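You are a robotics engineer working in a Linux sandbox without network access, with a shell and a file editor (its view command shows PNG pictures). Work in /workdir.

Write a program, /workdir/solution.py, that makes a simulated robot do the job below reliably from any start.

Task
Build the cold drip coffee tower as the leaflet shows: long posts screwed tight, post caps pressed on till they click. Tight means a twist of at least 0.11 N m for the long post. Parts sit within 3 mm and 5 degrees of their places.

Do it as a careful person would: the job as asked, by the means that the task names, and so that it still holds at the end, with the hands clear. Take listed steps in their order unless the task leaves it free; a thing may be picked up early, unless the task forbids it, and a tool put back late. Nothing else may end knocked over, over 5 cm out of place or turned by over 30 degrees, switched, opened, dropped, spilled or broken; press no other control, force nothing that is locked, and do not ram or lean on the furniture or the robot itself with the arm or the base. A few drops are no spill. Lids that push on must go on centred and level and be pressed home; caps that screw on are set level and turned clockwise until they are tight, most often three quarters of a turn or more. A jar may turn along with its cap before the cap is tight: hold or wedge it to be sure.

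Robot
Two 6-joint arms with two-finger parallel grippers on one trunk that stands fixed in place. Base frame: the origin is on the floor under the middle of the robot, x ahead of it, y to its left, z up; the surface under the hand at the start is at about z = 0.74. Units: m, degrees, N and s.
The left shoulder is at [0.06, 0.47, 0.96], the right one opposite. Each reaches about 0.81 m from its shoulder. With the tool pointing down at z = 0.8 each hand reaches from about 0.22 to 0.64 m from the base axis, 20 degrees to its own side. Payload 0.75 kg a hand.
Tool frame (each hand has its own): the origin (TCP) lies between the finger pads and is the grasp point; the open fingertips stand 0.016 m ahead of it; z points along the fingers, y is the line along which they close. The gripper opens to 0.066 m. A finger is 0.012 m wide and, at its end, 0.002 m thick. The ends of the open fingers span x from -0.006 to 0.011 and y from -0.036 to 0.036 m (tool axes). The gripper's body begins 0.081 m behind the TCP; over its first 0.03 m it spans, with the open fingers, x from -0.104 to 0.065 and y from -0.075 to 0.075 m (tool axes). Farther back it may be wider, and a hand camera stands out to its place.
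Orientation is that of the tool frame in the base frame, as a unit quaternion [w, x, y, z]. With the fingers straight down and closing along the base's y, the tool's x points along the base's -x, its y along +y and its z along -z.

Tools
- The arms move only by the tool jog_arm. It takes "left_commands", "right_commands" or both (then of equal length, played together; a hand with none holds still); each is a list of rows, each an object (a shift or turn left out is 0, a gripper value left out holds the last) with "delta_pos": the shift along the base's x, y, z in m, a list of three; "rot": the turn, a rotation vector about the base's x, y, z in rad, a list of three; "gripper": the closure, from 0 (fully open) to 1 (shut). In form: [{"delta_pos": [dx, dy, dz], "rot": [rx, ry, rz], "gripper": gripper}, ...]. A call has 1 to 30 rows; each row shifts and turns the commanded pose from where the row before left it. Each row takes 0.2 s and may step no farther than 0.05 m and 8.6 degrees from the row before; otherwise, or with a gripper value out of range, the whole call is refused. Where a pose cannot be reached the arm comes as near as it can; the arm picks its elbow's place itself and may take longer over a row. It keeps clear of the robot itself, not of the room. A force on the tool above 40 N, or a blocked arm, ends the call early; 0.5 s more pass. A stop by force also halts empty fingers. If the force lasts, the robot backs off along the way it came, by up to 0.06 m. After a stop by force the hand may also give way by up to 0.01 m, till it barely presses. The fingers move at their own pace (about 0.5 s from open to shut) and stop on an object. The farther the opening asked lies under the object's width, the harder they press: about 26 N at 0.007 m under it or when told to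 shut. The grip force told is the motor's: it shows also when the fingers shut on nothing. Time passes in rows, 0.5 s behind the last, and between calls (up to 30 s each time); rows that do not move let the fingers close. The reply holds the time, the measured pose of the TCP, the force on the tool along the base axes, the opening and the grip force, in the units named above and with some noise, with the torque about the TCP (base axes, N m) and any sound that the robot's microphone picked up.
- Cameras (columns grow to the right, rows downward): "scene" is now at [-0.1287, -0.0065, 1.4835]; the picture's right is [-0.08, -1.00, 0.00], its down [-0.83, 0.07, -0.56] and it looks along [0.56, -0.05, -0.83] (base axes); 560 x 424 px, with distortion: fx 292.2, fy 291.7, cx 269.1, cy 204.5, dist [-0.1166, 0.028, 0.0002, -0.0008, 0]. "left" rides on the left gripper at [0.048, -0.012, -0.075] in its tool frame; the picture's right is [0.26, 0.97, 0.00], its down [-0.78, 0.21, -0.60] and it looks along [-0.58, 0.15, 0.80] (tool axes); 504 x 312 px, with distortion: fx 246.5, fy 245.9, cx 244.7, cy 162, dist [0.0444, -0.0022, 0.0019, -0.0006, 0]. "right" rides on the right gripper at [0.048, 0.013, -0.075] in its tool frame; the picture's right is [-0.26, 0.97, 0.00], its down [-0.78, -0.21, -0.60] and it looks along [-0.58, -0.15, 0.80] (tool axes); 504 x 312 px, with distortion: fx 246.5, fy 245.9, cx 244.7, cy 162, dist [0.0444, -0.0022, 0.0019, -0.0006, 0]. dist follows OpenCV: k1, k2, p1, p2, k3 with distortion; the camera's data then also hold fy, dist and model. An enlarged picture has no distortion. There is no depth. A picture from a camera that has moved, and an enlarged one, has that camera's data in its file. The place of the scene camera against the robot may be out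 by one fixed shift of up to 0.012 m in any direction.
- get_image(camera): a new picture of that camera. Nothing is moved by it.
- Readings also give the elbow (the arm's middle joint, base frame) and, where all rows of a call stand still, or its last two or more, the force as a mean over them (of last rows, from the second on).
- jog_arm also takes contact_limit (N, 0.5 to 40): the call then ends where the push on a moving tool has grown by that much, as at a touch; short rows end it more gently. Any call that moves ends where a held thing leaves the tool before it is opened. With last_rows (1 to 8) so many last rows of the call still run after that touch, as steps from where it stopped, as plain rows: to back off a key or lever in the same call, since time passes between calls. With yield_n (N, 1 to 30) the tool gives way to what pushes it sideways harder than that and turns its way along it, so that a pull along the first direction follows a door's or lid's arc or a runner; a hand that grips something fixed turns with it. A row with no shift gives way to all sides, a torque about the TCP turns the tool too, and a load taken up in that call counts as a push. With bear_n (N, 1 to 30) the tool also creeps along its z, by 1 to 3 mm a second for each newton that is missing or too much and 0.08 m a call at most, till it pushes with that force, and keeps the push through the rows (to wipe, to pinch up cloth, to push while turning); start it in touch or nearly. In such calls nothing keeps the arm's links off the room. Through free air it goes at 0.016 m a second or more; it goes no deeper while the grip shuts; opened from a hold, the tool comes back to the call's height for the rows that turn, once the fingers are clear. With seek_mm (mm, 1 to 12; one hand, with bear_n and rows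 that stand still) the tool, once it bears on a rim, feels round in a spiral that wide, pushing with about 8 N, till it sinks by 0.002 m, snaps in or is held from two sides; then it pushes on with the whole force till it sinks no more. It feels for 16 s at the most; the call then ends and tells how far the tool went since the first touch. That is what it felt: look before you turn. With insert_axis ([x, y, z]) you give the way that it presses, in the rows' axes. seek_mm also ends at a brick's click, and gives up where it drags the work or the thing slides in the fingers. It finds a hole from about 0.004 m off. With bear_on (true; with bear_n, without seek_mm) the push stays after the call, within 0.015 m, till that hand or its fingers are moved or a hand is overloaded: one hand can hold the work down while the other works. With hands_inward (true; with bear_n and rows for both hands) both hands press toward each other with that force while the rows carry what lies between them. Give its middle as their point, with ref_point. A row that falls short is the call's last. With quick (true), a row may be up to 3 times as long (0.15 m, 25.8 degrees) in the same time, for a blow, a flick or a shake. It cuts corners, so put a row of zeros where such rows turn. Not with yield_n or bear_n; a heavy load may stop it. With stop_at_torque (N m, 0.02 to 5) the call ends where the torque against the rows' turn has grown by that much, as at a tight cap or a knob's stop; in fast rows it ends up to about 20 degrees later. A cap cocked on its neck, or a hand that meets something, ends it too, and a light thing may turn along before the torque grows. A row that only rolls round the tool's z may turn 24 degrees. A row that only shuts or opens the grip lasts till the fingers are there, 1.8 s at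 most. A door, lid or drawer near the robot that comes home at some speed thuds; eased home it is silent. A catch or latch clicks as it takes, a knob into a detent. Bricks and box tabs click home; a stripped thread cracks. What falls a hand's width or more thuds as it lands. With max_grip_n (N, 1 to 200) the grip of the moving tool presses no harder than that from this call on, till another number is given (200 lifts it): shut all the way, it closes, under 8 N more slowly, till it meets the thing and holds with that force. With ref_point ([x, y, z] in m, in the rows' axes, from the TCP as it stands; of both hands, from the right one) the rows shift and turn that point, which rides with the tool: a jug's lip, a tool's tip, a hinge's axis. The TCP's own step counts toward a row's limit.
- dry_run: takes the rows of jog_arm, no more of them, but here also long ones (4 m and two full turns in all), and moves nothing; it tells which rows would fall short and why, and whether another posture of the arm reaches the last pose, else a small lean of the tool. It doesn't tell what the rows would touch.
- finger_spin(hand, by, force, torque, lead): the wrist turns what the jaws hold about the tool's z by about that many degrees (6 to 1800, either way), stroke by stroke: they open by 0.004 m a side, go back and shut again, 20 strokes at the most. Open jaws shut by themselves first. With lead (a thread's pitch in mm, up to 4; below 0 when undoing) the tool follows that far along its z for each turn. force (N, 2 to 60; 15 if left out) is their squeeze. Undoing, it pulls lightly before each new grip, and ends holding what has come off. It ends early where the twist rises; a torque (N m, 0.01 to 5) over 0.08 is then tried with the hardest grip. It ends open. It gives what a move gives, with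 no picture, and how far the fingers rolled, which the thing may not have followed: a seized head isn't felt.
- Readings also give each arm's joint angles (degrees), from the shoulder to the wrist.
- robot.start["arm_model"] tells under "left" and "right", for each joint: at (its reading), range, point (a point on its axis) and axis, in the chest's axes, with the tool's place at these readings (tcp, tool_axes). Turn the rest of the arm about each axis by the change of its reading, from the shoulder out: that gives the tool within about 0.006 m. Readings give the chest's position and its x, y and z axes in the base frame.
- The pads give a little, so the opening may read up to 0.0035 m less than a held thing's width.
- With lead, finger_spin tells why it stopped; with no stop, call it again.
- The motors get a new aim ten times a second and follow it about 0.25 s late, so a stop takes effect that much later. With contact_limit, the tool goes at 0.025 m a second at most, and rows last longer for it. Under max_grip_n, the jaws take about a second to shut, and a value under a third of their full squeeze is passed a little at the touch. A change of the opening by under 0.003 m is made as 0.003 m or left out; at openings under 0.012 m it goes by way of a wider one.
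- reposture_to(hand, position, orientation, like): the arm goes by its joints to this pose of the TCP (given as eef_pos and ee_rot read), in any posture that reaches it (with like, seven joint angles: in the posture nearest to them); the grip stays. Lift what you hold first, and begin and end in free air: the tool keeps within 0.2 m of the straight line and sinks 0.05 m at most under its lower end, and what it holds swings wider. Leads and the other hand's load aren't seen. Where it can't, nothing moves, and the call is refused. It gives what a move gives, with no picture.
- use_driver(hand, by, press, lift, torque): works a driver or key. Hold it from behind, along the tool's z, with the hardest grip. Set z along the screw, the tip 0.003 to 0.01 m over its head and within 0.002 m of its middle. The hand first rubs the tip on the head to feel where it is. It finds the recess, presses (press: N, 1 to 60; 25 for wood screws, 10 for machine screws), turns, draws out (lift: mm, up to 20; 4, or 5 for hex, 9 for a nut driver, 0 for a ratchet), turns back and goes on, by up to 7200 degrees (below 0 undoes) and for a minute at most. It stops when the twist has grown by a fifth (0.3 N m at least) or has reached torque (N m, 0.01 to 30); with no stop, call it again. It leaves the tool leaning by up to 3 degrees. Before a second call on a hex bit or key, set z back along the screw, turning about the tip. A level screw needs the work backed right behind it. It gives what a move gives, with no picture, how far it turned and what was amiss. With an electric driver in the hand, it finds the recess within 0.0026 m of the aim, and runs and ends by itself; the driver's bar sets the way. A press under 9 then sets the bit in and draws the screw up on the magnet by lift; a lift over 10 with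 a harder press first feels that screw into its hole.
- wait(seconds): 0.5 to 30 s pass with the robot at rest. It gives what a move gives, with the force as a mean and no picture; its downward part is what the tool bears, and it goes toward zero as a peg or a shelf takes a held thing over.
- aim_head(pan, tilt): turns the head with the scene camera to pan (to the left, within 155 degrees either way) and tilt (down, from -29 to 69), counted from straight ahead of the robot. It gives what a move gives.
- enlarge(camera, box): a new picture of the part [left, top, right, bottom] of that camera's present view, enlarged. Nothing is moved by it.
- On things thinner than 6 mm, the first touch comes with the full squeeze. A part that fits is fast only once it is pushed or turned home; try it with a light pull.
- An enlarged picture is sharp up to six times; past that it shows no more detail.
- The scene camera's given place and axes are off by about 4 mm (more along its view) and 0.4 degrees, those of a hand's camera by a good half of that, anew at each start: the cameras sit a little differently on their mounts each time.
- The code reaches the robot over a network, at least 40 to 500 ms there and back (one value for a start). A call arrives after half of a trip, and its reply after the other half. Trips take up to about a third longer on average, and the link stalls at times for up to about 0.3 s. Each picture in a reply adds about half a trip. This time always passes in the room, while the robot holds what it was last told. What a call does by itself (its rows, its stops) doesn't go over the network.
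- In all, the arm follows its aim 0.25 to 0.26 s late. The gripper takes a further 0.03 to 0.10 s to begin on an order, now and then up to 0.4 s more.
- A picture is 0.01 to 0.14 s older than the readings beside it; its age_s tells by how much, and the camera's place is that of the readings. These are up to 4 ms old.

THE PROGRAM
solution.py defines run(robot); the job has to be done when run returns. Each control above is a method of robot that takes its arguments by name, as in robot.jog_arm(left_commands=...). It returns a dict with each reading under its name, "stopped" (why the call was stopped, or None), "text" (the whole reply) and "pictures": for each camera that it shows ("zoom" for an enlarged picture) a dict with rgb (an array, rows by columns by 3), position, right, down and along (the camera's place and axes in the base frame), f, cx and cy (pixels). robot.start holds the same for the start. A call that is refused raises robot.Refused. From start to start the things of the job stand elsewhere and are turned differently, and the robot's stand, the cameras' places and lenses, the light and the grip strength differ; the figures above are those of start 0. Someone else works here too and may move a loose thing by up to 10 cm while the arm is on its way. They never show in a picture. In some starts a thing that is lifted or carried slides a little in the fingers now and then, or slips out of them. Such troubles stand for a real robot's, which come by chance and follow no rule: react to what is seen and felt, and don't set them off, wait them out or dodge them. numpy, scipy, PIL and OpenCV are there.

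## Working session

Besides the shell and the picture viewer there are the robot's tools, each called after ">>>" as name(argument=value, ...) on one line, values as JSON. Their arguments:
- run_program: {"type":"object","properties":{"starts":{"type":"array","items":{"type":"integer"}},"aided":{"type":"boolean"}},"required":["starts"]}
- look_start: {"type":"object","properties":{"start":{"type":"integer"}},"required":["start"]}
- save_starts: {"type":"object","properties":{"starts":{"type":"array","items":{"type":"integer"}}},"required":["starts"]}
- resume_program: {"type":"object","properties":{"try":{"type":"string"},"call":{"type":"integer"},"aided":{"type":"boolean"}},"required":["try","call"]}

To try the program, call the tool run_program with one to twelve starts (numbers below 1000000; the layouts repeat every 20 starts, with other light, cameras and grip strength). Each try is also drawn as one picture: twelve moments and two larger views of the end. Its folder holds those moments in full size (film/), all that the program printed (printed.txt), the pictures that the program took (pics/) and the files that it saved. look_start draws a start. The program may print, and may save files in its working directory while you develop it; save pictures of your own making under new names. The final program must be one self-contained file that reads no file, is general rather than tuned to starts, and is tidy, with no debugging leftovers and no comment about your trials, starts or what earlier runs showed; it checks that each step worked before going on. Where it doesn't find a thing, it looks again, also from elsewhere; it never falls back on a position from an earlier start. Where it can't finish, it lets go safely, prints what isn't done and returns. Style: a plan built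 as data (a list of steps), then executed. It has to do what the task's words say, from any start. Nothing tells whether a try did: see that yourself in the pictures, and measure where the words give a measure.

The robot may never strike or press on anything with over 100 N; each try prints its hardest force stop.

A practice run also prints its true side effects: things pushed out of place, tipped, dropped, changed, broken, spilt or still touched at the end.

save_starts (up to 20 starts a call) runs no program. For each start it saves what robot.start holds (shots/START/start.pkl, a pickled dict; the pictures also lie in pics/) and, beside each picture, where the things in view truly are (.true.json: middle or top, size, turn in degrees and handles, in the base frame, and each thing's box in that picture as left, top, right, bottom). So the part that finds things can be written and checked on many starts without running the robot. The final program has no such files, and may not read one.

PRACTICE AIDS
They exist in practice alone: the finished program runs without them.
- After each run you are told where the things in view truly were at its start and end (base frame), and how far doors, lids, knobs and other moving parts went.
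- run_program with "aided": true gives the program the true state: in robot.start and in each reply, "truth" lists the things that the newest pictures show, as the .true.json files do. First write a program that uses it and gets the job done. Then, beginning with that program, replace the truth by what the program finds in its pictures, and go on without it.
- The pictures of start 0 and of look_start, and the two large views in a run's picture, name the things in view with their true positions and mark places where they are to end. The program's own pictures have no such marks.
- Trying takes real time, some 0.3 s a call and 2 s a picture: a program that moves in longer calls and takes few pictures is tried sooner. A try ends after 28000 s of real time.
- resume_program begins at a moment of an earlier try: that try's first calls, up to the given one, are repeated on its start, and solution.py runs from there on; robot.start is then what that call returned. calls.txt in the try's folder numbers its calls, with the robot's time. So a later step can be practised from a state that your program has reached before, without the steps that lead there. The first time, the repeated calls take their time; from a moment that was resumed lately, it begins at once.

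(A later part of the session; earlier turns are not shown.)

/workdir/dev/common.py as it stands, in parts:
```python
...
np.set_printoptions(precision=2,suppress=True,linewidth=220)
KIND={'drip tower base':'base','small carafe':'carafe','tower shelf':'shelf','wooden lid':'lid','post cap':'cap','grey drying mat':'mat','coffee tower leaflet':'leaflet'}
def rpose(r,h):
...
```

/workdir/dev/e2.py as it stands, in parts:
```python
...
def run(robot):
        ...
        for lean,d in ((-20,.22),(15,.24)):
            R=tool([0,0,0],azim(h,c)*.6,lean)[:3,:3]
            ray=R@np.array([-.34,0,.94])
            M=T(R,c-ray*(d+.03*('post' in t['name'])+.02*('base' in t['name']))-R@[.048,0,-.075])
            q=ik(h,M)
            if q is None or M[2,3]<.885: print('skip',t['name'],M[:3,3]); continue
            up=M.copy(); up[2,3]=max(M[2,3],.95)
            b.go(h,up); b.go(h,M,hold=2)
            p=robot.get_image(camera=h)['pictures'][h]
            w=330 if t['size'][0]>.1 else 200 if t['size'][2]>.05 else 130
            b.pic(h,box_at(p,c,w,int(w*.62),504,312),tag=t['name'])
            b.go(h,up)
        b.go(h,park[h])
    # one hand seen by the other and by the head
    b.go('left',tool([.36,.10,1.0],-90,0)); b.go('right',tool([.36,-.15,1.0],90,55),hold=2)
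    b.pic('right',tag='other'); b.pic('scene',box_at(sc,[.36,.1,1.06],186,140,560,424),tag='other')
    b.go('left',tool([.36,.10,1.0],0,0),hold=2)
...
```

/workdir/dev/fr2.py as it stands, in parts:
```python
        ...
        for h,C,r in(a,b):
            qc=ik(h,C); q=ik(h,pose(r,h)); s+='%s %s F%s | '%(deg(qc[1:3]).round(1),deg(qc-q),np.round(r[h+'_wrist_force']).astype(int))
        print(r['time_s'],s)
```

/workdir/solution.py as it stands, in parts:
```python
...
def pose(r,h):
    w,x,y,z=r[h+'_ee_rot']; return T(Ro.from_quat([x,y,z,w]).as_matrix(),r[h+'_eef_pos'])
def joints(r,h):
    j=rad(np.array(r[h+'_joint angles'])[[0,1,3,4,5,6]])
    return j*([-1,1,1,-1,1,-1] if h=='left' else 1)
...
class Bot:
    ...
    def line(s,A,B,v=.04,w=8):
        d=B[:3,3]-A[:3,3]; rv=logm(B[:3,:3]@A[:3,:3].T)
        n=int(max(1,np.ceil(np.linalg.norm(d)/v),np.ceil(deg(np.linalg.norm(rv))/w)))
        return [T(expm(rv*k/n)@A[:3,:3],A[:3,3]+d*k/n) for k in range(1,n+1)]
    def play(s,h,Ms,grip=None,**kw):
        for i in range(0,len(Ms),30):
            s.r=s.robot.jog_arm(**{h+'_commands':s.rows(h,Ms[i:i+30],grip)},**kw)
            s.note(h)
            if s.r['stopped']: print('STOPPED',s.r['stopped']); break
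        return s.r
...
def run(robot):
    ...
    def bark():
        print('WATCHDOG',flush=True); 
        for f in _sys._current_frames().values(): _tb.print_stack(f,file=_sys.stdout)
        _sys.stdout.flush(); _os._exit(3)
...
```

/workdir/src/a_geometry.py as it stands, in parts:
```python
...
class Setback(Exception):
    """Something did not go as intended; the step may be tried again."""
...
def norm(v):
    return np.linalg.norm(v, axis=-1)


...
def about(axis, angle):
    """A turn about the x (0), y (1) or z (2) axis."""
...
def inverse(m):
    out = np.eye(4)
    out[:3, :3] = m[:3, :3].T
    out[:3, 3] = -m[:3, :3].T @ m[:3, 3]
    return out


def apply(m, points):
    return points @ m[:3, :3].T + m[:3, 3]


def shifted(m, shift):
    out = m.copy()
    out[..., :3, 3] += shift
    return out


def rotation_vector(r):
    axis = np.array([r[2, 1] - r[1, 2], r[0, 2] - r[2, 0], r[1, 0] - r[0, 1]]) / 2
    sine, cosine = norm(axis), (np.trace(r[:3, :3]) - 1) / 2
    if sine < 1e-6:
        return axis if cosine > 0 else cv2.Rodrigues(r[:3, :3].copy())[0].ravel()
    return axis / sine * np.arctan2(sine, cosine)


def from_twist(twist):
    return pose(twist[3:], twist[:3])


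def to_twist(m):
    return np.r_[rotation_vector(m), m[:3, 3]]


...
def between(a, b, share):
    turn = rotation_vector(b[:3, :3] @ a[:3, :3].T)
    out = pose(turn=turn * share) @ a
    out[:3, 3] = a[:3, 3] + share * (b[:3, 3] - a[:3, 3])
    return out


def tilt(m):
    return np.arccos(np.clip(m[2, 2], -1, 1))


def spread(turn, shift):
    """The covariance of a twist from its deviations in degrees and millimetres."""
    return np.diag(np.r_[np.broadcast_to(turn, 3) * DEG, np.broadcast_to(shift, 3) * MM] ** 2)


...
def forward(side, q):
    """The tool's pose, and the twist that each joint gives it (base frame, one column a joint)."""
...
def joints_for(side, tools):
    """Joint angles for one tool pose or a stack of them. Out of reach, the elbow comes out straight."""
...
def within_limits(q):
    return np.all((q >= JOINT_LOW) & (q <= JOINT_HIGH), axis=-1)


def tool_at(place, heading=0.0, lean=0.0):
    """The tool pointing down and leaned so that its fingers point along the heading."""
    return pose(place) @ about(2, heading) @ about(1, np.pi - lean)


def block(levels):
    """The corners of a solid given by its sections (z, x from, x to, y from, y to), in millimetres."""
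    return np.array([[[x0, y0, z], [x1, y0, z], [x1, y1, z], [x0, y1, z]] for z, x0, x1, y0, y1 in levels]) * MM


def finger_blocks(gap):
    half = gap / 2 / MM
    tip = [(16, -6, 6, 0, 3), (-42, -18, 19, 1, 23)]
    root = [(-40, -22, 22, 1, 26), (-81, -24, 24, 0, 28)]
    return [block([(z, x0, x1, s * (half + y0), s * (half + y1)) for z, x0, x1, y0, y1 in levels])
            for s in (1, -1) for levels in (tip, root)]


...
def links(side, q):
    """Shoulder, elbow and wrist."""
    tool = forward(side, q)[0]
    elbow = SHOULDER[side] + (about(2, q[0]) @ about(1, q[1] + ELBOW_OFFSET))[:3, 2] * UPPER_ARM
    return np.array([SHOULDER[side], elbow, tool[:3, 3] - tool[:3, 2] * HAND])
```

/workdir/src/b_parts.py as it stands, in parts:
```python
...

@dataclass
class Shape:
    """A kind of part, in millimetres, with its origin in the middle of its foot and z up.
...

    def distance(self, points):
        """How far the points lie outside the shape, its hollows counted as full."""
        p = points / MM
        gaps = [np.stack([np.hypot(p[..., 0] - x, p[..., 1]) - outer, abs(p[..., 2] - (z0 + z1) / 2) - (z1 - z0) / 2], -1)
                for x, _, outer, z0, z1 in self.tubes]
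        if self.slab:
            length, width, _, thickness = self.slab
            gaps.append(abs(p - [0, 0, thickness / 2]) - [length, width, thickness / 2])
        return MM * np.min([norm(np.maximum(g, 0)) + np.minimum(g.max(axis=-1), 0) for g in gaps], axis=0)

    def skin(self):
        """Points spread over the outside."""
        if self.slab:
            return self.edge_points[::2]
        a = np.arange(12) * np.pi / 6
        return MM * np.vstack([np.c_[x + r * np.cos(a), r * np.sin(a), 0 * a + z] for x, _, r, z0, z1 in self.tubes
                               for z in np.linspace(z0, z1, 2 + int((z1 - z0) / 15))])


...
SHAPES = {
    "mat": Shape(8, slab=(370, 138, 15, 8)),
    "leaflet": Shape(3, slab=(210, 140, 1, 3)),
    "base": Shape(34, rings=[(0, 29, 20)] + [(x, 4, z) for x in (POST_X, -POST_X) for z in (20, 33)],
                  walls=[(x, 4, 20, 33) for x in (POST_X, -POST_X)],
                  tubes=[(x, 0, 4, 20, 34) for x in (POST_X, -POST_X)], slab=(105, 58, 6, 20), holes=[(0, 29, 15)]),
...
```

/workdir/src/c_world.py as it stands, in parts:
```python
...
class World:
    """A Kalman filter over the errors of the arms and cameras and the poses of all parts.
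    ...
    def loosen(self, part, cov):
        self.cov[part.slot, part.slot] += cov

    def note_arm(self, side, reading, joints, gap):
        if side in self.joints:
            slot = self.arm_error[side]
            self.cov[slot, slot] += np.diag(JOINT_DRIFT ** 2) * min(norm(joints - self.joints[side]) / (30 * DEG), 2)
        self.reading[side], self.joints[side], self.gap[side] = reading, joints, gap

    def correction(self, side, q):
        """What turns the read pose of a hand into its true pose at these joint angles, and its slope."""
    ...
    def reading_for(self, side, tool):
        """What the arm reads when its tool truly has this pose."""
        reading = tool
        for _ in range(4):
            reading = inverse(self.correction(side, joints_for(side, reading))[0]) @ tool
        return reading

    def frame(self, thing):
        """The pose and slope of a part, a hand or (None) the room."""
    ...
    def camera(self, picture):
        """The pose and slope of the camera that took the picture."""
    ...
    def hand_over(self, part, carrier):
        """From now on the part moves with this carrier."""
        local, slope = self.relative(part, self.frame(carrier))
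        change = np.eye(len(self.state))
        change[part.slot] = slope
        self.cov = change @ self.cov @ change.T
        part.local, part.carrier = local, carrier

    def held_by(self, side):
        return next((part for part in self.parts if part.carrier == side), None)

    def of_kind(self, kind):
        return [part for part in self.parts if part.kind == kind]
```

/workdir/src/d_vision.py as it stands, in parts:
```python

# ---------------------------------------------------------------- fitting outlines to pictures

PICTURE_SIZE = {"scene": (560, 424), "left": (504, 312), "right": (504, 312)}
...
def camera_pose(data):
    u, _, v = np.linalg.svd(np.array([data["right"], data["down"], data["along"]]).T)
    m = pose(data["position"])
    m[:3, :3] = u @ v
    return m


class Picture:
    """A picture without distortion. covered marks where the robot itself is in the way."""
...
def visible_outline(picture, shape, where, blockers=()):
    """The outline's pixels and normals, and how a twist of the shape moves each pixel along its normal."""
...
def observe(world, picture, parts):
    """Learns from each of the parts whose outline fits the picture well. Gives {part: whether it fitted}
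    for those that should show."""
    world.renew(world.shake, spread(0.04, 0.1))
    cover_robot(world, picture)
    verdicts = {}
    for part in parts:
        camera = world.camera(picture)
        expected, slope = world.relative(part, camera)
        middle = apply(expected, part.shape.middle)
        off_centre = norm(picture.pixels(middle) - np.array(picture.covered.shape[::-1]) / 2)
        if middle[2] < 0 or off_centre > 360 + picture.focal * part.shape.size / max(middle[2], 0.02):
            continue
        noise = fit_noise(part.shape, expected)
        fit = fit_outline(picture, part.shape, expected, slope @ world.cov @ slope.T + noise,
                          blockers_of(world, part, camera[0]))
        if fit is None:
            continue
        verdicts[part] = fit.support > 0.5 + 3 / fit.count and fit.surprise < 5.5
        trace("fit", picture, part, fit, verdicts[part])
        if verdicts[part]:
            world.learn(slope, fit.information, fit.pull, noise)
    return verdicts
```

```bash
cd /workdir/src; python3 - <<'E'
s=open('b_parts.py').read()
old=s[s.index('    def distance(self, points):'):s.index('    def skin(self):')]
new='''    def distance(self, points):
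        """How far the points lie outside the shape."""
        x, y, z = np.moveaxis(points / MM, -1, 0)
        gaps = []
        for x0, inner, outer, z0, z1 in self.tubes:
            r = np.hypot(x - x0, y)
            gaps.append((np.maximum(r - outer, inner - r) if inner else r - outer, np.maximum(z - z1, z0 - z)))
        if self.slab:
            length, width, _, thickness = self.slab
            gaps.append((outside(abs(x) - length, abs(y) - width), np.maximum(z - thickness, -z)))
        return MM * np.min([outside(*gap) for gap in gaps], axis=0)

'''
s=s.replace(old,new)
s=s.replace('''@dataclass
class Shape:''','''def outside(a, b):
    """The distance to a corner region from the signed distances to its two sides."""
    return np.where((a > 0) & (b > 0), np.hypot(a, b), np.maximum(a, b))


@dataclass
class Shape:''')
open('b_parts.py','w').write(s)
s=open('d_vision.py').read()
s=s.replace('''        if middle[2] < 0 or off_centre > 360 + picture.focal * part.shape.size / max(middle[2], 0.02):
            continue
''','''        scale = picture.focal / max(middle[2], 0.02)
        if middle[2] < 0 or off_centre > 360 + scale * part.shape.size or scale * MM < 1.1:
            continue
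''')
open('d_vision.py','w').write(s)
E
cat > f_planning.py <<'E'

# ---------------------------------------------------------------- grasps and paths

PAD_AHEAD = 4 * MM
LEAST_ROOM = 3 * MM
HEADINGS = np.arange(24) * 15 * DEG


def surface(solid, spacing):
    """Points on the faces of a block."""
    counts = [int(np.ceil(norm(edge).max() / spacing)) + 1 for edge in
              (solid[:, 1] - solid[:, 0], solid[:, 3] - solid[:, 0], solid[1] - solid[0])]
    u, v, w = [g.ravel()[:, None] for g in np.meshgrid(*[np.linspace(0, 1, n) for n in counts])]
    ends = [(1 - v) * ((1 - u) * s[0] + u * s[1]) + v * ((1 - u) * s[3] + u * s[2]) for s in solid]
    return ((1 - w) * ends[0] + w * ends[1])[(u * (1 - u) * v * (1 - v) * w * (1 - w) == 0).ravel()]


BODY_POINTS = np.vstack([surface(solid, 21 * MM) for solid in BODY_BLOCKS])


def hand_points(gap):
    return np.vstack([surface(solid, 12 * MM) for solid in finger_blocks(gap)] + [BODY_POINTS])


def ground_under(world, points):
    height = np.full(points.shape[:-1], TABLE_TOP)
    for mat in world.of_kind("mat"):
        local = apply(inverse(world.where(mat)), points)
        height[np.all(abs(local[..., :2]) < np.array(mat.shape.slab[:2]) * MM, axis=-1)] = MAT_TOP
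    return height + world.where(world.table)[2, 3]


class Obstacles:
    """The things that stand in the room now, apart from the ignored ones."""

    def __init__(self, world, ignored=()):
        self.world = world
        self.things = [(part.shape, world.where(part)) for part in world.parts
                       if part.kind != "mat" and part.carrier not in SIDES and part not in ignored]

    def room(self, points, far=0.04):
        """The distance of each point from the nearest thing, at most far."""
        flat = points.reshape(-1, 3)
        room = np.full(len(flat), far)
        for shape, where in self.things:
            offset = flat - apply(where, shape.middle)
            near = np.flatnonzero(np.einsum("ij,ij->i", offset, offset) < (shape.size + far) ** 2)
            if len(near):
                room[near] = np.minimum(room[near], shape.distance(apply(inverse(where), flat[near])))
        return room.reshape(points.shape[:-1])

    def room_for(self, tools, points, floor_slack=0.0):
        """For each tool pose, the least room around these points of the tool frame."""
        placed = points @ tools[:, :3, :3].transpose(0, 2, 1) + tools[:, None, :3, 3]
        lowest = placed[np.arange(len(tools)), placed[..., 2].argmin(axis=1)]
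        floor = lowest[:, 2] - ground_under(self.world, lowest)
        return np.minimum(self.room(placed).min(axis=1), floor + floor_slack)


def opening_for(shape):
    return min(FULL_OPENING, (shape.grip[1] + 18) * MM)


def grasp_pose(shape, lean):
    """The tool's pose in the frame of a part that it holds with this lean."""
    height = (shape.grip[0] + abs(np.sin(2 * lean))) * MM
    return pose(UP * height) @ about(1, np.pi - lean) @ pose(-UP * PAD_AHEAD)


def stand_off(shape):
    """How far the tool goes back along its z to be clear of the part."""
    return max(shape.height - shape.grip[0] + 30, 50) * MM


def turns_of(shape):
    """The turns about its own z that leave a part looking the same."""
    return np.array([about(2, a) for a in (HEADINGS[::12] if shape.slab else HEADINGS)])


def strain(side, tools):
    """What it costs the arm to hold these tool poses; infinite where it cannot."""
    q = joints_for(side, tools)
    degrees = q / DEG
    cost = ((np.maximum(55 - degrees[..., 2], 0) / 18) ** 2 + (np.maximum(35 - degrees[..., 4], 0) / 12) ** 2
            + (degrees[..., 3] / 70) ** 2 + (degrees[..., 5] / 130) ** 4)
    return np.where(within_limits(q), cost, np.inf)


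def best_stance(obstacles, side, shape, where, lean, rise):
    """The cheapest tool pose for holding a part at this place with this lean: (cost, pose).

    The hand must be able to come in along its z, and to carry the part straight up by rise."""
    tools = where @ turns_of(shape) @ grasp_pose(shape, lean)
    backed = [tools @ pose(-UP * stand_off(shape) * share) for share in (0.4, 1)]
    raised = shifted(tools, UP * rise)
    cost = (strain(side, tools) + strain(side, raised)) / 2 + np.where(strain(side, backed[1]) < np.inf, 0, np.inf)
    points = hand_points(opening_for(shape))
    best = np.inf, None
    for k in np.argsort(cost):
        if cost[k] >= best[0]:
            break
        room = obstacles.room_for(np.array([tools[k], backed[0][k], backed[1][k], raised[k]]), points, 18 * MM).min()
        total = cost[k] + (max(16 * MM - room, 0) / (6 * MM)) ** 2
        if room > LEAST_ROOM and total < best[0]:
            best = total, tools[k]
    return best


def raised(side, q, rise):
    """Joint angles with the tool higher by rise, drawn in towards the shoulder where its reach asks for that."""
    tool = shifted(forward(side, q)[0], UP * rise)
    wrist = tool[:3, 3] - tool[:3, 2] * HAND - SHOULDER[side]
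    reach = np.sqrt(max(0.59 ** 2 - wrist[2] ** 2, 0.01))
    tool[:2, 3] -= wrist[:2] * max(1 - reach / norm(wrist[:2]), 0)
    return np.clip(joints_for(side, tool), JOINT_LOW, JOINT_HIGH)


def interpolate(side, corners, step, turn):
    """Joint angles along straight lines through the corners, at most a step and a turn of the tool apart."""
    path = []
    for a, b in zip(corners, corners[1:]):
        tools = [forward(side, a + (b - a) * share)[0] for share in np.linspace(0, 1, 7)]
        size = max(max(norm(m[:3, 3] - n[:3, 3]) / step, norm(rotation_vector(m[:3, :3] @ n[:3, :3].T)) / turn)
                   for m, n in zip(tools, tools[1:]))
        count = max(int(np.ceil(6 * size)), 1)
        path += [a + (b - a) * (k + 1) / count for k in range(count)]
    return path


def plan_path(world, side, goal):
    """Corners, as joint angles, of a clear way from where the arm is to the goal angles."""
    obstacles, start = Obstacles(world), world.joints[side]
    points = hand_points(world.gap[side])
    held = world.held_by(side)
    if held:
        points = np.vstack([points, apply(held.local, held.shape.skin())])
    heights = [forward(side, q)[0][2, 3] for q in (start, goal)]
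    ways = [[start, goal]]
    for extra in (0.0, 0.04, 0.09, 0.15, 0.22, 0.3):
        top = max(heights) + extra
        ways.append([start, raised(side, start, top - heights[0]), raised(side, goal, top - heights[1]), goal])
    best = np.inf, None
    for corners in ways:
        path = interpolate(side, corners, 15 * MM, 6 * DEG)
        tools = np.array([world.correction(side, q)[0] @ forward(side, q)[0] for q in path])
        room = obstacles.room_for(tools, points, 5 * MM)
        forearms = np.array([np.linspace(*links(side, q)[1:], 8) for q in path[::2]])
        arm_room = obstacles.room(forearms, far=0.08).min() - 0.04
        cost = len(path) + ((np.maximum(30 * MM - room, 0) / (5 * MM)) ** 2).sum()
        if room.min() > min(LEAST_ROOM, room[0] - MM, room[-1] - MM) and arm_room > 0 and cost < best[0]:
            best = cost, corners
        if room.min() >= 30 * MM and arm_room > 0:
            break
    if best[1] is None:
        raise Setback(f"no clear way for the {side} arm")
    return best[1]

E
cat > g_motion.py <<'E'

# ---------------------------------------------------------------- driving the robot

FRICTION_LAG = np.array([0.07, 0.52, 0.36, 0.18, 0.2, 0.03]) * DEG
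STIR = 0.06 * DEG


def read_pose(reply, side):
    w, *axis = reply[side + "_ee_rot"]
    angle = 2 * np.arctan2(norm(axis), w)
    return pose(reply[side + "_eef_pos"], np.array(axis) / norm(axis) * angle)


def read_joints(reply, side):
    angles = np.array(reply[side + "_joint angles"])[[0, 1, 3, 4, 5, 6]] * DEG
    return angles * ([-1, 1, 1, -1, 1, -1] if side == "left" else 1)


class Rig:
    """The robot and what it knows. aim is each arm's commanded pose, lag how far each joint's command leads it."""

    def __init__(self, robot):
        self.robot, self.world = robot, World()
        self.lenses = robot.start["pictures"]
        self.note(robot.start)
        self.mount = {side: inverse(self.world.reading[side]) @ camera_pose(self.lenses[side]) for side in SIDES}
        self.scene_pose = camera_pose(self.lenses["scene"])
        self.lag = {side: np.zeros(6) for side in SIDES}
        self.aim = dict(self.world.reading)

    def note(self, reply):
        for side in SIDES:
            self.world.note_arm(side, read_pose(reply, side), read_joints(reply, side), reply[side + "_finger_gap"])
        self.reply = reply
        return reply

    def send(self, side, aims, closure=None, **options):
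        """Plays commanded poses, one a row. Gives why the robot stopped early, or None."""
        rows = []
        for aim in aims:
            last = self.aim[side]
            shift, turn = aim[:3, 3] - last[:3, 3], rotation_vector(aim[:3, :3] @ last[:3, :3].T)
            count = int(max(norm(shift) / 0.049, norm(turn) / (8.5 * DEG))) + 1
            rows += [{"delta_pos": (shift / count).tolist(), "rot": (turn / count).tolist()} for _ in range(count)]
            self.aim[side] = aim
        if closure is not None:
            rows[0]["gripper"] = closure
        for first in range(0, len(rows), 30):
            reply = self.note(self.robot.jog_arm(**{side + "_commands": rows[first:first + 30]}, **options))
            if reply["stopped"]:
                self.rest_aim(side)
                return reply["stopped"]
        return None

    def rest_aim(self, side):
        """Takes the arm to be at rest and free, so that its command is its reading plus the friction lag."""
        self.aim[side] = forward(side, joints_for(side, self.world.reading[side]) + self.lag[side])[0]

    def follow(self, side, path, free=True):
        """Moves through joint angles, leading each joint by its friction so that it ends where it should."""
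        at = joints_for(side, self.world.reading[side])
        aims = []
        for q in path:
            moves = abs(q - at) > STIR
            self.lag[side] = np.where(moves, np.sign(q - at) * FRICTION_LAG, self.lag[side])
            at = np.where(moves, q, at)
            aims.append(forward(side, q + self.lag[side])[0])
        stopped = self.send(side, aims + aims[-1:])
        trace("follow", self, side, path)
        if free:
            self.rest_aim(side)
        if stopped:
            raise Setback(f"the {side} arm was stopped: {stopped}")

    def angles(self, side, tool):
        """The joint readings at which the tool truly has this pose."""
        q = joints_for(side, self.world.reading_for(side, tool))
        if q[2] < ELBOW_OFFSET + 3 * DEG or abs(q[5]) > 174.5 * DEG:
            raise Setback(f"a pose is out of reach of the {side} arm")
        return q

    def travel(self, side, tool):
        """Goes to a tool pose by a way that is clear of all known things."""
        path = interpolate(side, plan_path(self.world, side, self.angles(side, tool)), 0.04, 7.5 * DEG)
        last = path[-2] if len(path) > 1 else self.world.joints[side]
        self.follow(side, path[:-1] + [last + (path[-1] - last) * share for share in (0.55, 0.85, 1)])

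    def slide(self, side, tool, step=10 * MM, free=True):
        """Goes to a tool pose along a straight line."""
        start = self.world.where(side)
        away = to_twist(inverse(start) @ tool)
        count = int(max(norm(away[3:]) / step, norm(away[:3]) / (4 * DEG))) + 1
        self.follow(side, [self.angles(side, between(start, tool, (k + 1) / count)) for k in range(count)], free)

    def home_in(self, side, tool, point=np.zeros(3), sideways=0.5 * MM, upright=1.5 * MM, tries=4):
        """Corrects the tool's pose until a point of the tool frame is this near to where it should be."""
        for _ in range(tries):
            off = apply(self.world.where(side), point) - apply(tool, point)
            if norm(off[:2]) < sideways and abs(off[2]) < upright:
                return
            self.slide(side, tool)

    def set_fingers(self, side, gap):
        if abs(self.world.gap[side] - gap) > 2.5 * MM:
            self.send(side, [self.aim[side]] * 2, closure=float(1 - gap / FULL_OPENING))
        return self.world.gap[side]

    def park(self, side):
        tool = tool_at(SHOULDER[side] + [0.25, 0, 0.15])
        if norm(self.world.where(side)[:3, 3] - tool[:3, 3]) > 0.04:
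            self.travel(side, tool)

    def camera_now(self, camera):
        if camera == "scene":
            return self.scene_pose @ from_twist(self.world.state[self.world.camera_error[camera]])
        return self.world.where(camera) @ self.mount[camera]

    def take(self, camera, middle, zoom):
        """An enlarged picture around a pixel of the camera's plain view."""
        size = np.array(PICTURE_SIZE[camera])
        corner = np.clip(middle - size / zoom / 2, 0, size - size / zoom)
        box = [int(round(v)) for v in np.r_[corner, corner + size / zoom]]
        data = self.robot.enlarge(camera=camera, box=box)["pictures"]["zoom"]
        return Picture(camera, data["rgb"], camera_pose(data), data["f"], (data["cx"], data["cy"]))

    def plain_pixels(self, camera, points):
        lens = self.lenses[camera]
        seen = apply(inverse(self.camera_now(camera)), points)
        rays = np.clip(seen[:, :2] / np.maximum(seen[:, 2:], 0.01), -1.2, 1.2)
        square = (rays ** 2).sum(axis=1, keepdims=True)
        k1, k2 = lens.get("dist", (0, 0))[:2]
        return lens["f"] * rays * (1 + k1 * square + k2 * square ** 2) + [lens["cx"], lens["cy"]]

    def look(self, camera, subjects, border=14):
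        """Takes a picture framed on these parts and learns from everything in it."""
        world = self.world
        size = np.array(PICTURE_SIZE[camera])
        points = np.vstack([apply(world.where(part), part.shape.skin()) for part in subjects])
        pixels = np.clip(self.plain_pixels(camera, points), 0, size)
        low, high = pixels.min(axis=0), pixels.max(axis=0)
        zoom = np.clip((size / (high - low + 2 * border)).min(), *((4.5, 6) if camera == "scene" else (1, 2.5)))
        picture = self.take(camera, (low + high) / 2, zoom)
        order = sorted(world.parts, key=lambda part: (part.carrier in SIDES, -part.shape.size))
        verdicts = observe(world, picture, [part for part in order if part.kind not in ("mat", "leaflet")])
        trace("look", self, picture, subjects)
        return verdicts

E
cat > /workdir/dev/devtools.py <<'E'

# ======== dev only
import pickle, time, threading, os, sys, traceback
np.set_printoptions(precision=2,suppress=True,linewidth=220)
KIND={'drip tower base':'base','small carafe':'carafe','tower shelf':'shelf','wooden lid':'lid','post cap':'cap','grey drying mat':'mat','coffee tower leaflet':'leaflet'}
U=np.repeat([DEG,MM],3)
_L=[]; _REC=[]; _N=[0]; VERBOSE=globals().get('VERBOSE',1)
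os.makedirs('ov',exist_ok=True)
_LOG=open('log.txt','w',buffering=1)
def log(*a): print('[%d %.0f]'%(len(_CALLS),_T[0]),*a,file=_LOG)
_CALLS=[]; _T=[0]
def trace(what,*a):
    if what=='fit': _L.append(a[1:])
    elif what=='look':
        rig,pic,subj=a; w=rig.world
        im=pic.rgb.copy(); im[pic.covered>0]=im[pic.covered>0]//4*3
        for part,fit,ok in _L:
            for x,y in visible_outline(pic,part.shape,fit.where)[0]: cv2.circle(im,(int(x*16),int(y*16)),10,(0,255,0) if ok else (255,0,0),-1,cv2.LINE_AA,4)
        cv2.imwrite('ov/%03d.jpg'%len(_CALLS),im[:,:,::-1],[cv2.IMWRITE_JPEG_QUALITY,88])
        log('look',pic.camera,int(pic.focal),' '.join('%s%s%s:%.2f/%d/%.1f'%('' if ok else '!','*' if p in subj else '',p.kind.replace(' ','')[:6],f.support,f.count,f.surprise) for p,f,ok in _L))
        _REC.append(dict(call=len(_CALLS),camera=pic.camera,given=pic.given,focal=pic.focal,centre=pic.centre,joints=dict(w.joints),reading=dict(w.reading),gap=dict(w.gap),cam=w.camera(pic)[0],
            parts=[(p.kind,w.where(p),p.carrier if p.carrier in SIDES else None) for p in w.parts],fits=[(w.parts.index(p) if p in w.parts else -1,f.where,f.support,f.count,ok) for p,f,ok in _L]))
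        _L.clear()
    elif what=='follow':
        rig,side,path=a; r=rig.world.reading[side]; q=joints_for(side,r); want=forward(side,path[-1])[0]
        log('  move',side,len(path),'q',np.round(q/DEG).astype(int),'dq',(q-path[-1])/DEG,'dp',np.round((r-want)[:3,3]/MM,1),'lag',np.sign(rig.lag[side]).astype(int),'F',np.round(rig.reply[side+'_wrist_force']).astype(int),rig.reply['stopped'] or '')
    else: log(what,*a)
class Spy:
    def __init__(s,r): s._r=r; s.start=r.start; s.Refused=r.Refused; s.truth=r.start.get('truth')
    def __getattr__(s,n):
        f=getattr(s._r,n)
        def g(**k):
            r=f(**k); _T[0]=r.get('time_s',_T[0])
            if r.get('truth'): s.truth=r['truth']
            _CALLS.append((n,k,{a:b for a,b in r.items() if a!='pictures'}))
            if n not in('jog_arm','enlarge','get_image') or r.get('stopped') or 'sound' in r['text'] or len(k)>1 and n=='jog_arm': log('CALL',n,{a:b for a,b in k.items() if 'commands' not in a},' | '.join(l for l in r['text'].split('\n') if not l.startswith(('left_','right_','chest','head pan','time_s','truth'))))
            return r
        return g
def true_pose(t):
    return pose(np.array(t['centre'])-[0,0,t['size'][2]/2],[0,0,t['yaw']*DEG])
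def seed_from_truth(rig):
    w=rig.world; rig.robot.enlarge(camera='scene',box=[0,0,560,424])
    for t in rig.robot.truth:
        k=KIND.get(t['name'],t['name']); m=true_pose(t)
        if k=='mat': m[2,3]=TABLE_TOP; w.add(k,m,spread(.1,1))
        elif k=='leaflet': w.add(k,pose([t['centre'][0]-.05,t['centre'][1],.873])@about(2,t['yaw']*DEG)@about(0,70*DEG),spread(.1,1))
        elif k=='shelf': w.add(k,m,spread((6,6,2),(2,2,3)))
        elif k in SHAPES: m[2,3]=MAT_TOP; w.add(k,m,spread((.1,.1,2),(2,2,.2)))
    log('seeded',len(w.parts))
def truth_of(rig,part):
    c=apply(rig.world.where(part),part.shape.middle)
    ts=[t for t in (rig.robot.truth or []) if KIND.get(t['name'],t['name'])==part.kind]
    if not ts: return None
    t=min(ts,key=lambda t:norm(c-t['centre'])); return '%s true %s tilt %s yaw %s est-true %s tilt %.1f'%(part.kind,t['centre'],t['tilt'],t['yaw'],np.round((c-t['centre'])/MM,1),tilt(rig.world.where(part))/DEG)
def calib(w):
    for h in SIDES: log(h,w.state[w.arm_error[h]]/DEG,'cam',w.state[w.camera_error[h]]/U,'+-',np.sqrt(np.diag(w.cov))[w.camera_error[h]]/U)
    log('scene',w.state[w.camera_error['scene']]/U,'table',to_twist(w.table.local)/U)
_run=run
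def run(robot):
    def dump(): pickle.dump(dict(calls=_CALLS,rec=_REC),open('rec.pkl','wb'))
    def bark():
        print('WATCHDOG',flush=True)
        for f in sys._current_frames().values(): traceback.print_stack(f,file=sys.stdout)
        sys.stdout.flush(); dump(); os._exit(3)
    cv2.setNumThreads(1)
    t=threading.Timer(int(globals().get('DOG',2400)),bark); t.daemon=True; t.start(); t0=time.time()
    try: _run(Spy(robot))
    except Exception: traceback.print_exc(file=_LOG); print(traceback.format_exc()[-600:])
    finally: t.cancel(); dump(); log('end real %.0f cpu %.0f'%(time.time()-t0,time.process_time()))
E
cat > /workdir/dev/x1.py <<'E'
DOG=900
def looking_at(rig,side,point,lean,roll,distance,swing=0):
    heading=np.arctan2(*(point-SHOULDER[side])[1::-1])+swing
    tool=tool_at(np.zeros(3),heading,lean)@about(2,roll)
    sight=apply(tool@rig.mount[side],np.array([0,-0.38,0.92])*distance)
    return shifted(tool,point-sight)
def calibrate(rig,side):
    w=rig.world; obstacles=Obstacles(w); base=w.of_kind('base')[0]
    for lean,roll in ((10,0),(30,0),(15,70),(30,160),(15,-70),(-10,0)):
        for part in [base]+sorted(w.parts,key=lambda p:norm(w.where(p)[:3,3]-w.where(base)[:3,3])):
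            if part.kind in('mat','leaflet','cap'): continue
            tool=looking_at(rig,side,apply(w.where(part),part.shape.middle),lean*DEG,roll*DEG,.27)
            if strain(side,tool)<6 and obstacles.room_for(tool[None],hand_points(.066))[0]>.025:
                rig.travel(side,tool); rig.look(side,[part],border=45); break
    calib(w)
def pick(rig,side,part,lean):
    w=rig.world; shape=part.shape
    cost,tool=best_stance(Obstacles(w,[part]),side,shape,w.where(part),lean,.04); log('pick',part.kind,side,lean/DEG,cost)
    G=inverse(w.where(part))@tool
    rig.travel(side,tool@pose(-UP*stand_off(shape))); rig.set_fingers(side,opening_for(shape))
    rig.look(side,[part],40)
    rig.slide(side,w.where(part)@G@pose(-UP*stand_off(shape)*.7))
    rig.slide(side,w.where(part)@G@pose(-UP*.005)); rig.look(side,[part],40)
    rig.home_in(side,w.where(part)@G,sideways=.7*MM)
    gap=rig.set_fingers(side,0); log('gap',gap,rig.reply[side+'_grasp_force'])
    w.hand_over(part,side); w.loosen(part,spread(1,1))
    rig.look(side,[part],40); log('in hand',to_twist(inverse(G)@inverse(part.local))/U)
    rig.slide(side,shifted(w.where(side),UP*.03)); w.loosen(part,spread(1,1))
    rig.look(side,[part],40);rig.look('scene',[part]); log('in hand',to_twist(inverse(G)@inverse(part.local))/U,truth_of(rig,part))
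def run(robot):
    rig=Rig(robot); w=rig.world
    for side in SIDES: rig.park(side)
    seed_from_truth(rig)
    base=w.of_kind('base')[0]
    for p in [base]+w.of_kind('long post')[:1]+w.of_kind('shelf')+w.of_kind('short post')[:1]+w.of_kind('carafe'): rig.look('scene',[p])
    side='left'; calibrate(rig,side)
    part=min(w.of_kind('long post'),key=lambda p:norm(w.where(p)[:3,3]-SHOULDER[side]))
    pick(rig,side,part,0)
    seat=min([pose([x*MM,0,.02]) for x in (70,-70)],key=lambda m:norm((w.where(base)@m)[:3,3]-SHOULDER[side]))
    cost,tool=best_stance(Obstacles(w,[part]),side,part.shape,w.where(base)@seat,0,.025)
    seat=inverse(w.where(base))@tool@inverse(grasp_pose(part.shape,0))
    tool_for=lambda z: w.where(base)@seat@pose(UP*z)@inverse(part.local)
    off=lambda: to_twist(inverse(w.where(base)@seat)@w.where(part))/U
    rig.travel(side,tool_for(.035)); rig.look(side,[base,part]); rig.look('scene',[base,part]); log('off',off(),truth_of(rig,part),truth_of(rig,base))
    rig.slide(side,tool_for(.022),4*MM);rig.look(side,[base,part]); rig.look('scene',[base,part]); log('off',off())
    rig.slide(side,tool_for(.017),2*MM); rig.home_in(side,tool_for(.017),part.local[:3,3]); log('off',off())
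    for z in (.013,.010,.007,.004,0,-.004):
        rig.slide(side,tool_for(z),2*MM,free=False); log('z',z,'off',off())
    w.loosen(part,spread(1,1)); w.loosen(base,spread((0,0,1),(1,1,0)))
    rig.look(side,[base,part]); rig.look('scene',[base,part]); log('off',off(),truth_of(rig,part),truth_of(rig,base))
    rig.send(side,[shifted(w.reading[side],-UP*.004)])
    for k in range(5):
        r=rig.note(robot.finger_spin(hand=side,by=360,force=20,torque=.16,lead=1.5)); log('hand',to_twist(inverse(tool_for(0))@w.where(side))/U,w.gap[side])
        if k==0: w.hand_over(part,base)
        w.loosen(part,spread(1,2)); w.loosen(base,spread((0,0,3),(3,3,0)))
        rig.look(side,[base,part]); rig.look('scene',[base,part]); log('off',off(),truth_of(rig,part),truth_of(rig,base))
        tool_for=lambda z: w.where(base)@seat@pose(UP*z)@grasp_pose(part.shape,0)
E
cat > /workdir/dev/mk.sh <<'E'
#!/bin/sh
# usage: mk.sh experiment.py
cd /workdir; cat src/[a-y]_*.py "$@" dev/devtools.py > solution.py; python3 -m py_compile solution.py
E
chmod +x /workdir/dev/mk.sh; cd /workdir; dev/mk.sh dev/x1.py
```

```text
(no output)
```

>>> run_program(starts=[0,2], aided=true)

```text
start 0: the program ran to its end; ended at 265 s after 69 calls; force stops 0; side effects: tower long1 is still touched; picture: runs/009_start0/film.png
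truly, at the start (base frame, m): drip tower base middle [0.418, -0.008, 0.765], turned -91.0 degrees; small carafe middle [0.274, 0.172, 0.781], turned -13.0 degrees; short post middle [0.465, -0.179, 0.794], turned -91.0 degrees; tower shelf middle [0.406, 0.37, 0.753], turned 125.0 degrees; short post middle [0.464, -0.239, 0.794], turned -91.0 degrees; tower shelf middle [0.332, -0.369, 0.754], turned -39.0 degrees; filter cup middle [0.372, 0.233, 0.776], turned -91.0 degrees; stem filter middle [0.255, 0.281, 0.779], turned 75.0 degrees; water cup middle [0.39, -0.161, 0.784], turned -20.0 degrees; wooden lid middle [0.329, -0.251, 0.762], turned -91.0 degrees; long post middle [0.471, 0.161, 0.806], turned -91.0 degrees; post cap middle [0.506, -0.016, 0.757], turned 38.0 degrees; long post middle [0.472, 0.221, 0.806], turned -91.0 degrees; post cap middle [0.289, 0.1, 0.757], turned -165.0 degrees; grey drying mat middle [0.373, -0.007, 0.749], turned -91.0 degrees; coffee tower leaflet middle [0.634, 0.022, 0.873], turned -90.0 degrees
truly, at the end (base frame, m): drip tower base middle [0.419, -0.006, 0.765], turned -90.0 degrees; small carafe middle [0.274, 0.172, 0.781], turned -13.0 degrees; short post middle [0.465, -0.179, 0.794], turned -91.0 degrees; tower shelf middle [0.406, 0.37, 0.753], turned 125.0 degrees; short post middle [0.464, -0.239, 0.794], turned -91.0 degrees; tower shelf middle [0.333, -0.37, 0.754], turned -39.0 degrees; filter cup middle [0.372, 0.233, 0.776], turned -91.0 degrees; stem filter middle [0.255, 0.281, 0.779], turned 75.0 degrees; water cup middle [0.39, -0.162, 0.784], turned -20.0 degrees; wooden lid middle [0.329, -0.252, 0.762], turned -91.0 degrees; long post middle [0.471, 0.161, 0.806], turned -91.0 degrees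; post cap middle [0.506, -0.017, 0.757], turned 38.0 degrees; long post middle [0.419, 0.064, 0.831], turned 169.0 degrees; post cap middle [0.289, 0.1, 0.757], turned -165.0 degrees; grey drying mat middle [0.373, -0.007, 0.749], turned -91.0 degrees; coffee tower leaflet middle [0.634, 0.022, 0.873], turned -90.0 degrees

start 2: the program ran to its end; ended at 103 s after 70 calls; force stops 0; side effects: none; picture: runs/009_start2/film.png
truly, at the start (base frame, m): drip tower base middle [0.464, 0.016, 0.765], turned -89.0 degrees; small carafe middle [0.3, 0.027, 0.781], turned -81.0 degrees; short post middle [0.518, -0.153, 0.794], turned -89.0 degrees; tower shelf middle [0.361, 0.392, 0.753], turned -137.0 degrees; short post middle [0.52, -0.213, 0.794], turned -89.0 degrees; tower shelf middle [0.493, -0.328, 0.754], turned -68.0 degrees; filter cup middle [0.429, 0.178, 0.776], turned -175.0 degrees; stem filter middle [0.605, 0.348, 0.752], turned 98.0 degrees; water cup middle [0.338, -0.061, 0.784], turned 97.0 degrees; wooden lid middle [0.437, -0.16, 0.762], turned -29.0 degrees; long post middle [0.51, 0.187, 0.806], turned -89.0 degrees; post cap middle [0.371, -0.158, 0.757], turned -48.0 degrees; long post middle [0.508, 0.247, 0.806], turned -89.0 degrees; post cap middle [0.466, 0.251, 0.757], turned 18.0 degrees; grey drying mat middle [0.419, 0.015, 0.749], turned -89.0 degrees; coffee tower leaflet middle [0.7, -0.04, 0.873], turned -87.0 degrees
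truly, at the end (base frame, m): drip tower base middle [0.464, 0.016, 0.765], turned -89.0 degrees; small carafe middle [0.3, 0.027, 0.781], turned -81.0 degrees; short post middle [0.518, -0.153, 0.794], turned -89.0 degrees; tower shelf middle [0.361, 0.392, 0.753], turned -137.0 degrees; short post middle [0.52, -0.213, 0.794], turned -89.0 degrees; tower shelf middle [0.493, -0.328, 0.754], turned -68.0 degrees; filter cup middle [0.429, 0.178, 0.776], turned -175.0 degrees; stem filter middle [0.605, 0.348, 0.752], turned 98.0 degrees; water cup middle [0.338, -0.061, 0.784], turned 97.0 degrees; wooden lid middle [0.437, -0.16, 0.762], turned -29.0 degrees; long post middle [0.51, 0.187, 0.806], turned -89.0 degrees; post cap middle [0.371, -0.158, 0.757], turned -48.0 degrees; long post middle [0.427, 0.025, 0.78], turned 150.0 degrees; post cap middle [0.466, 0.251, 0.757], turned 18.0 degrees; grey drying mat middle [0.419, 0.015, 0.749], turned -89.0 degrees; coffee tower leaflet middle [0.7, -0.04, 0.873], turned -87.0 degrees
```

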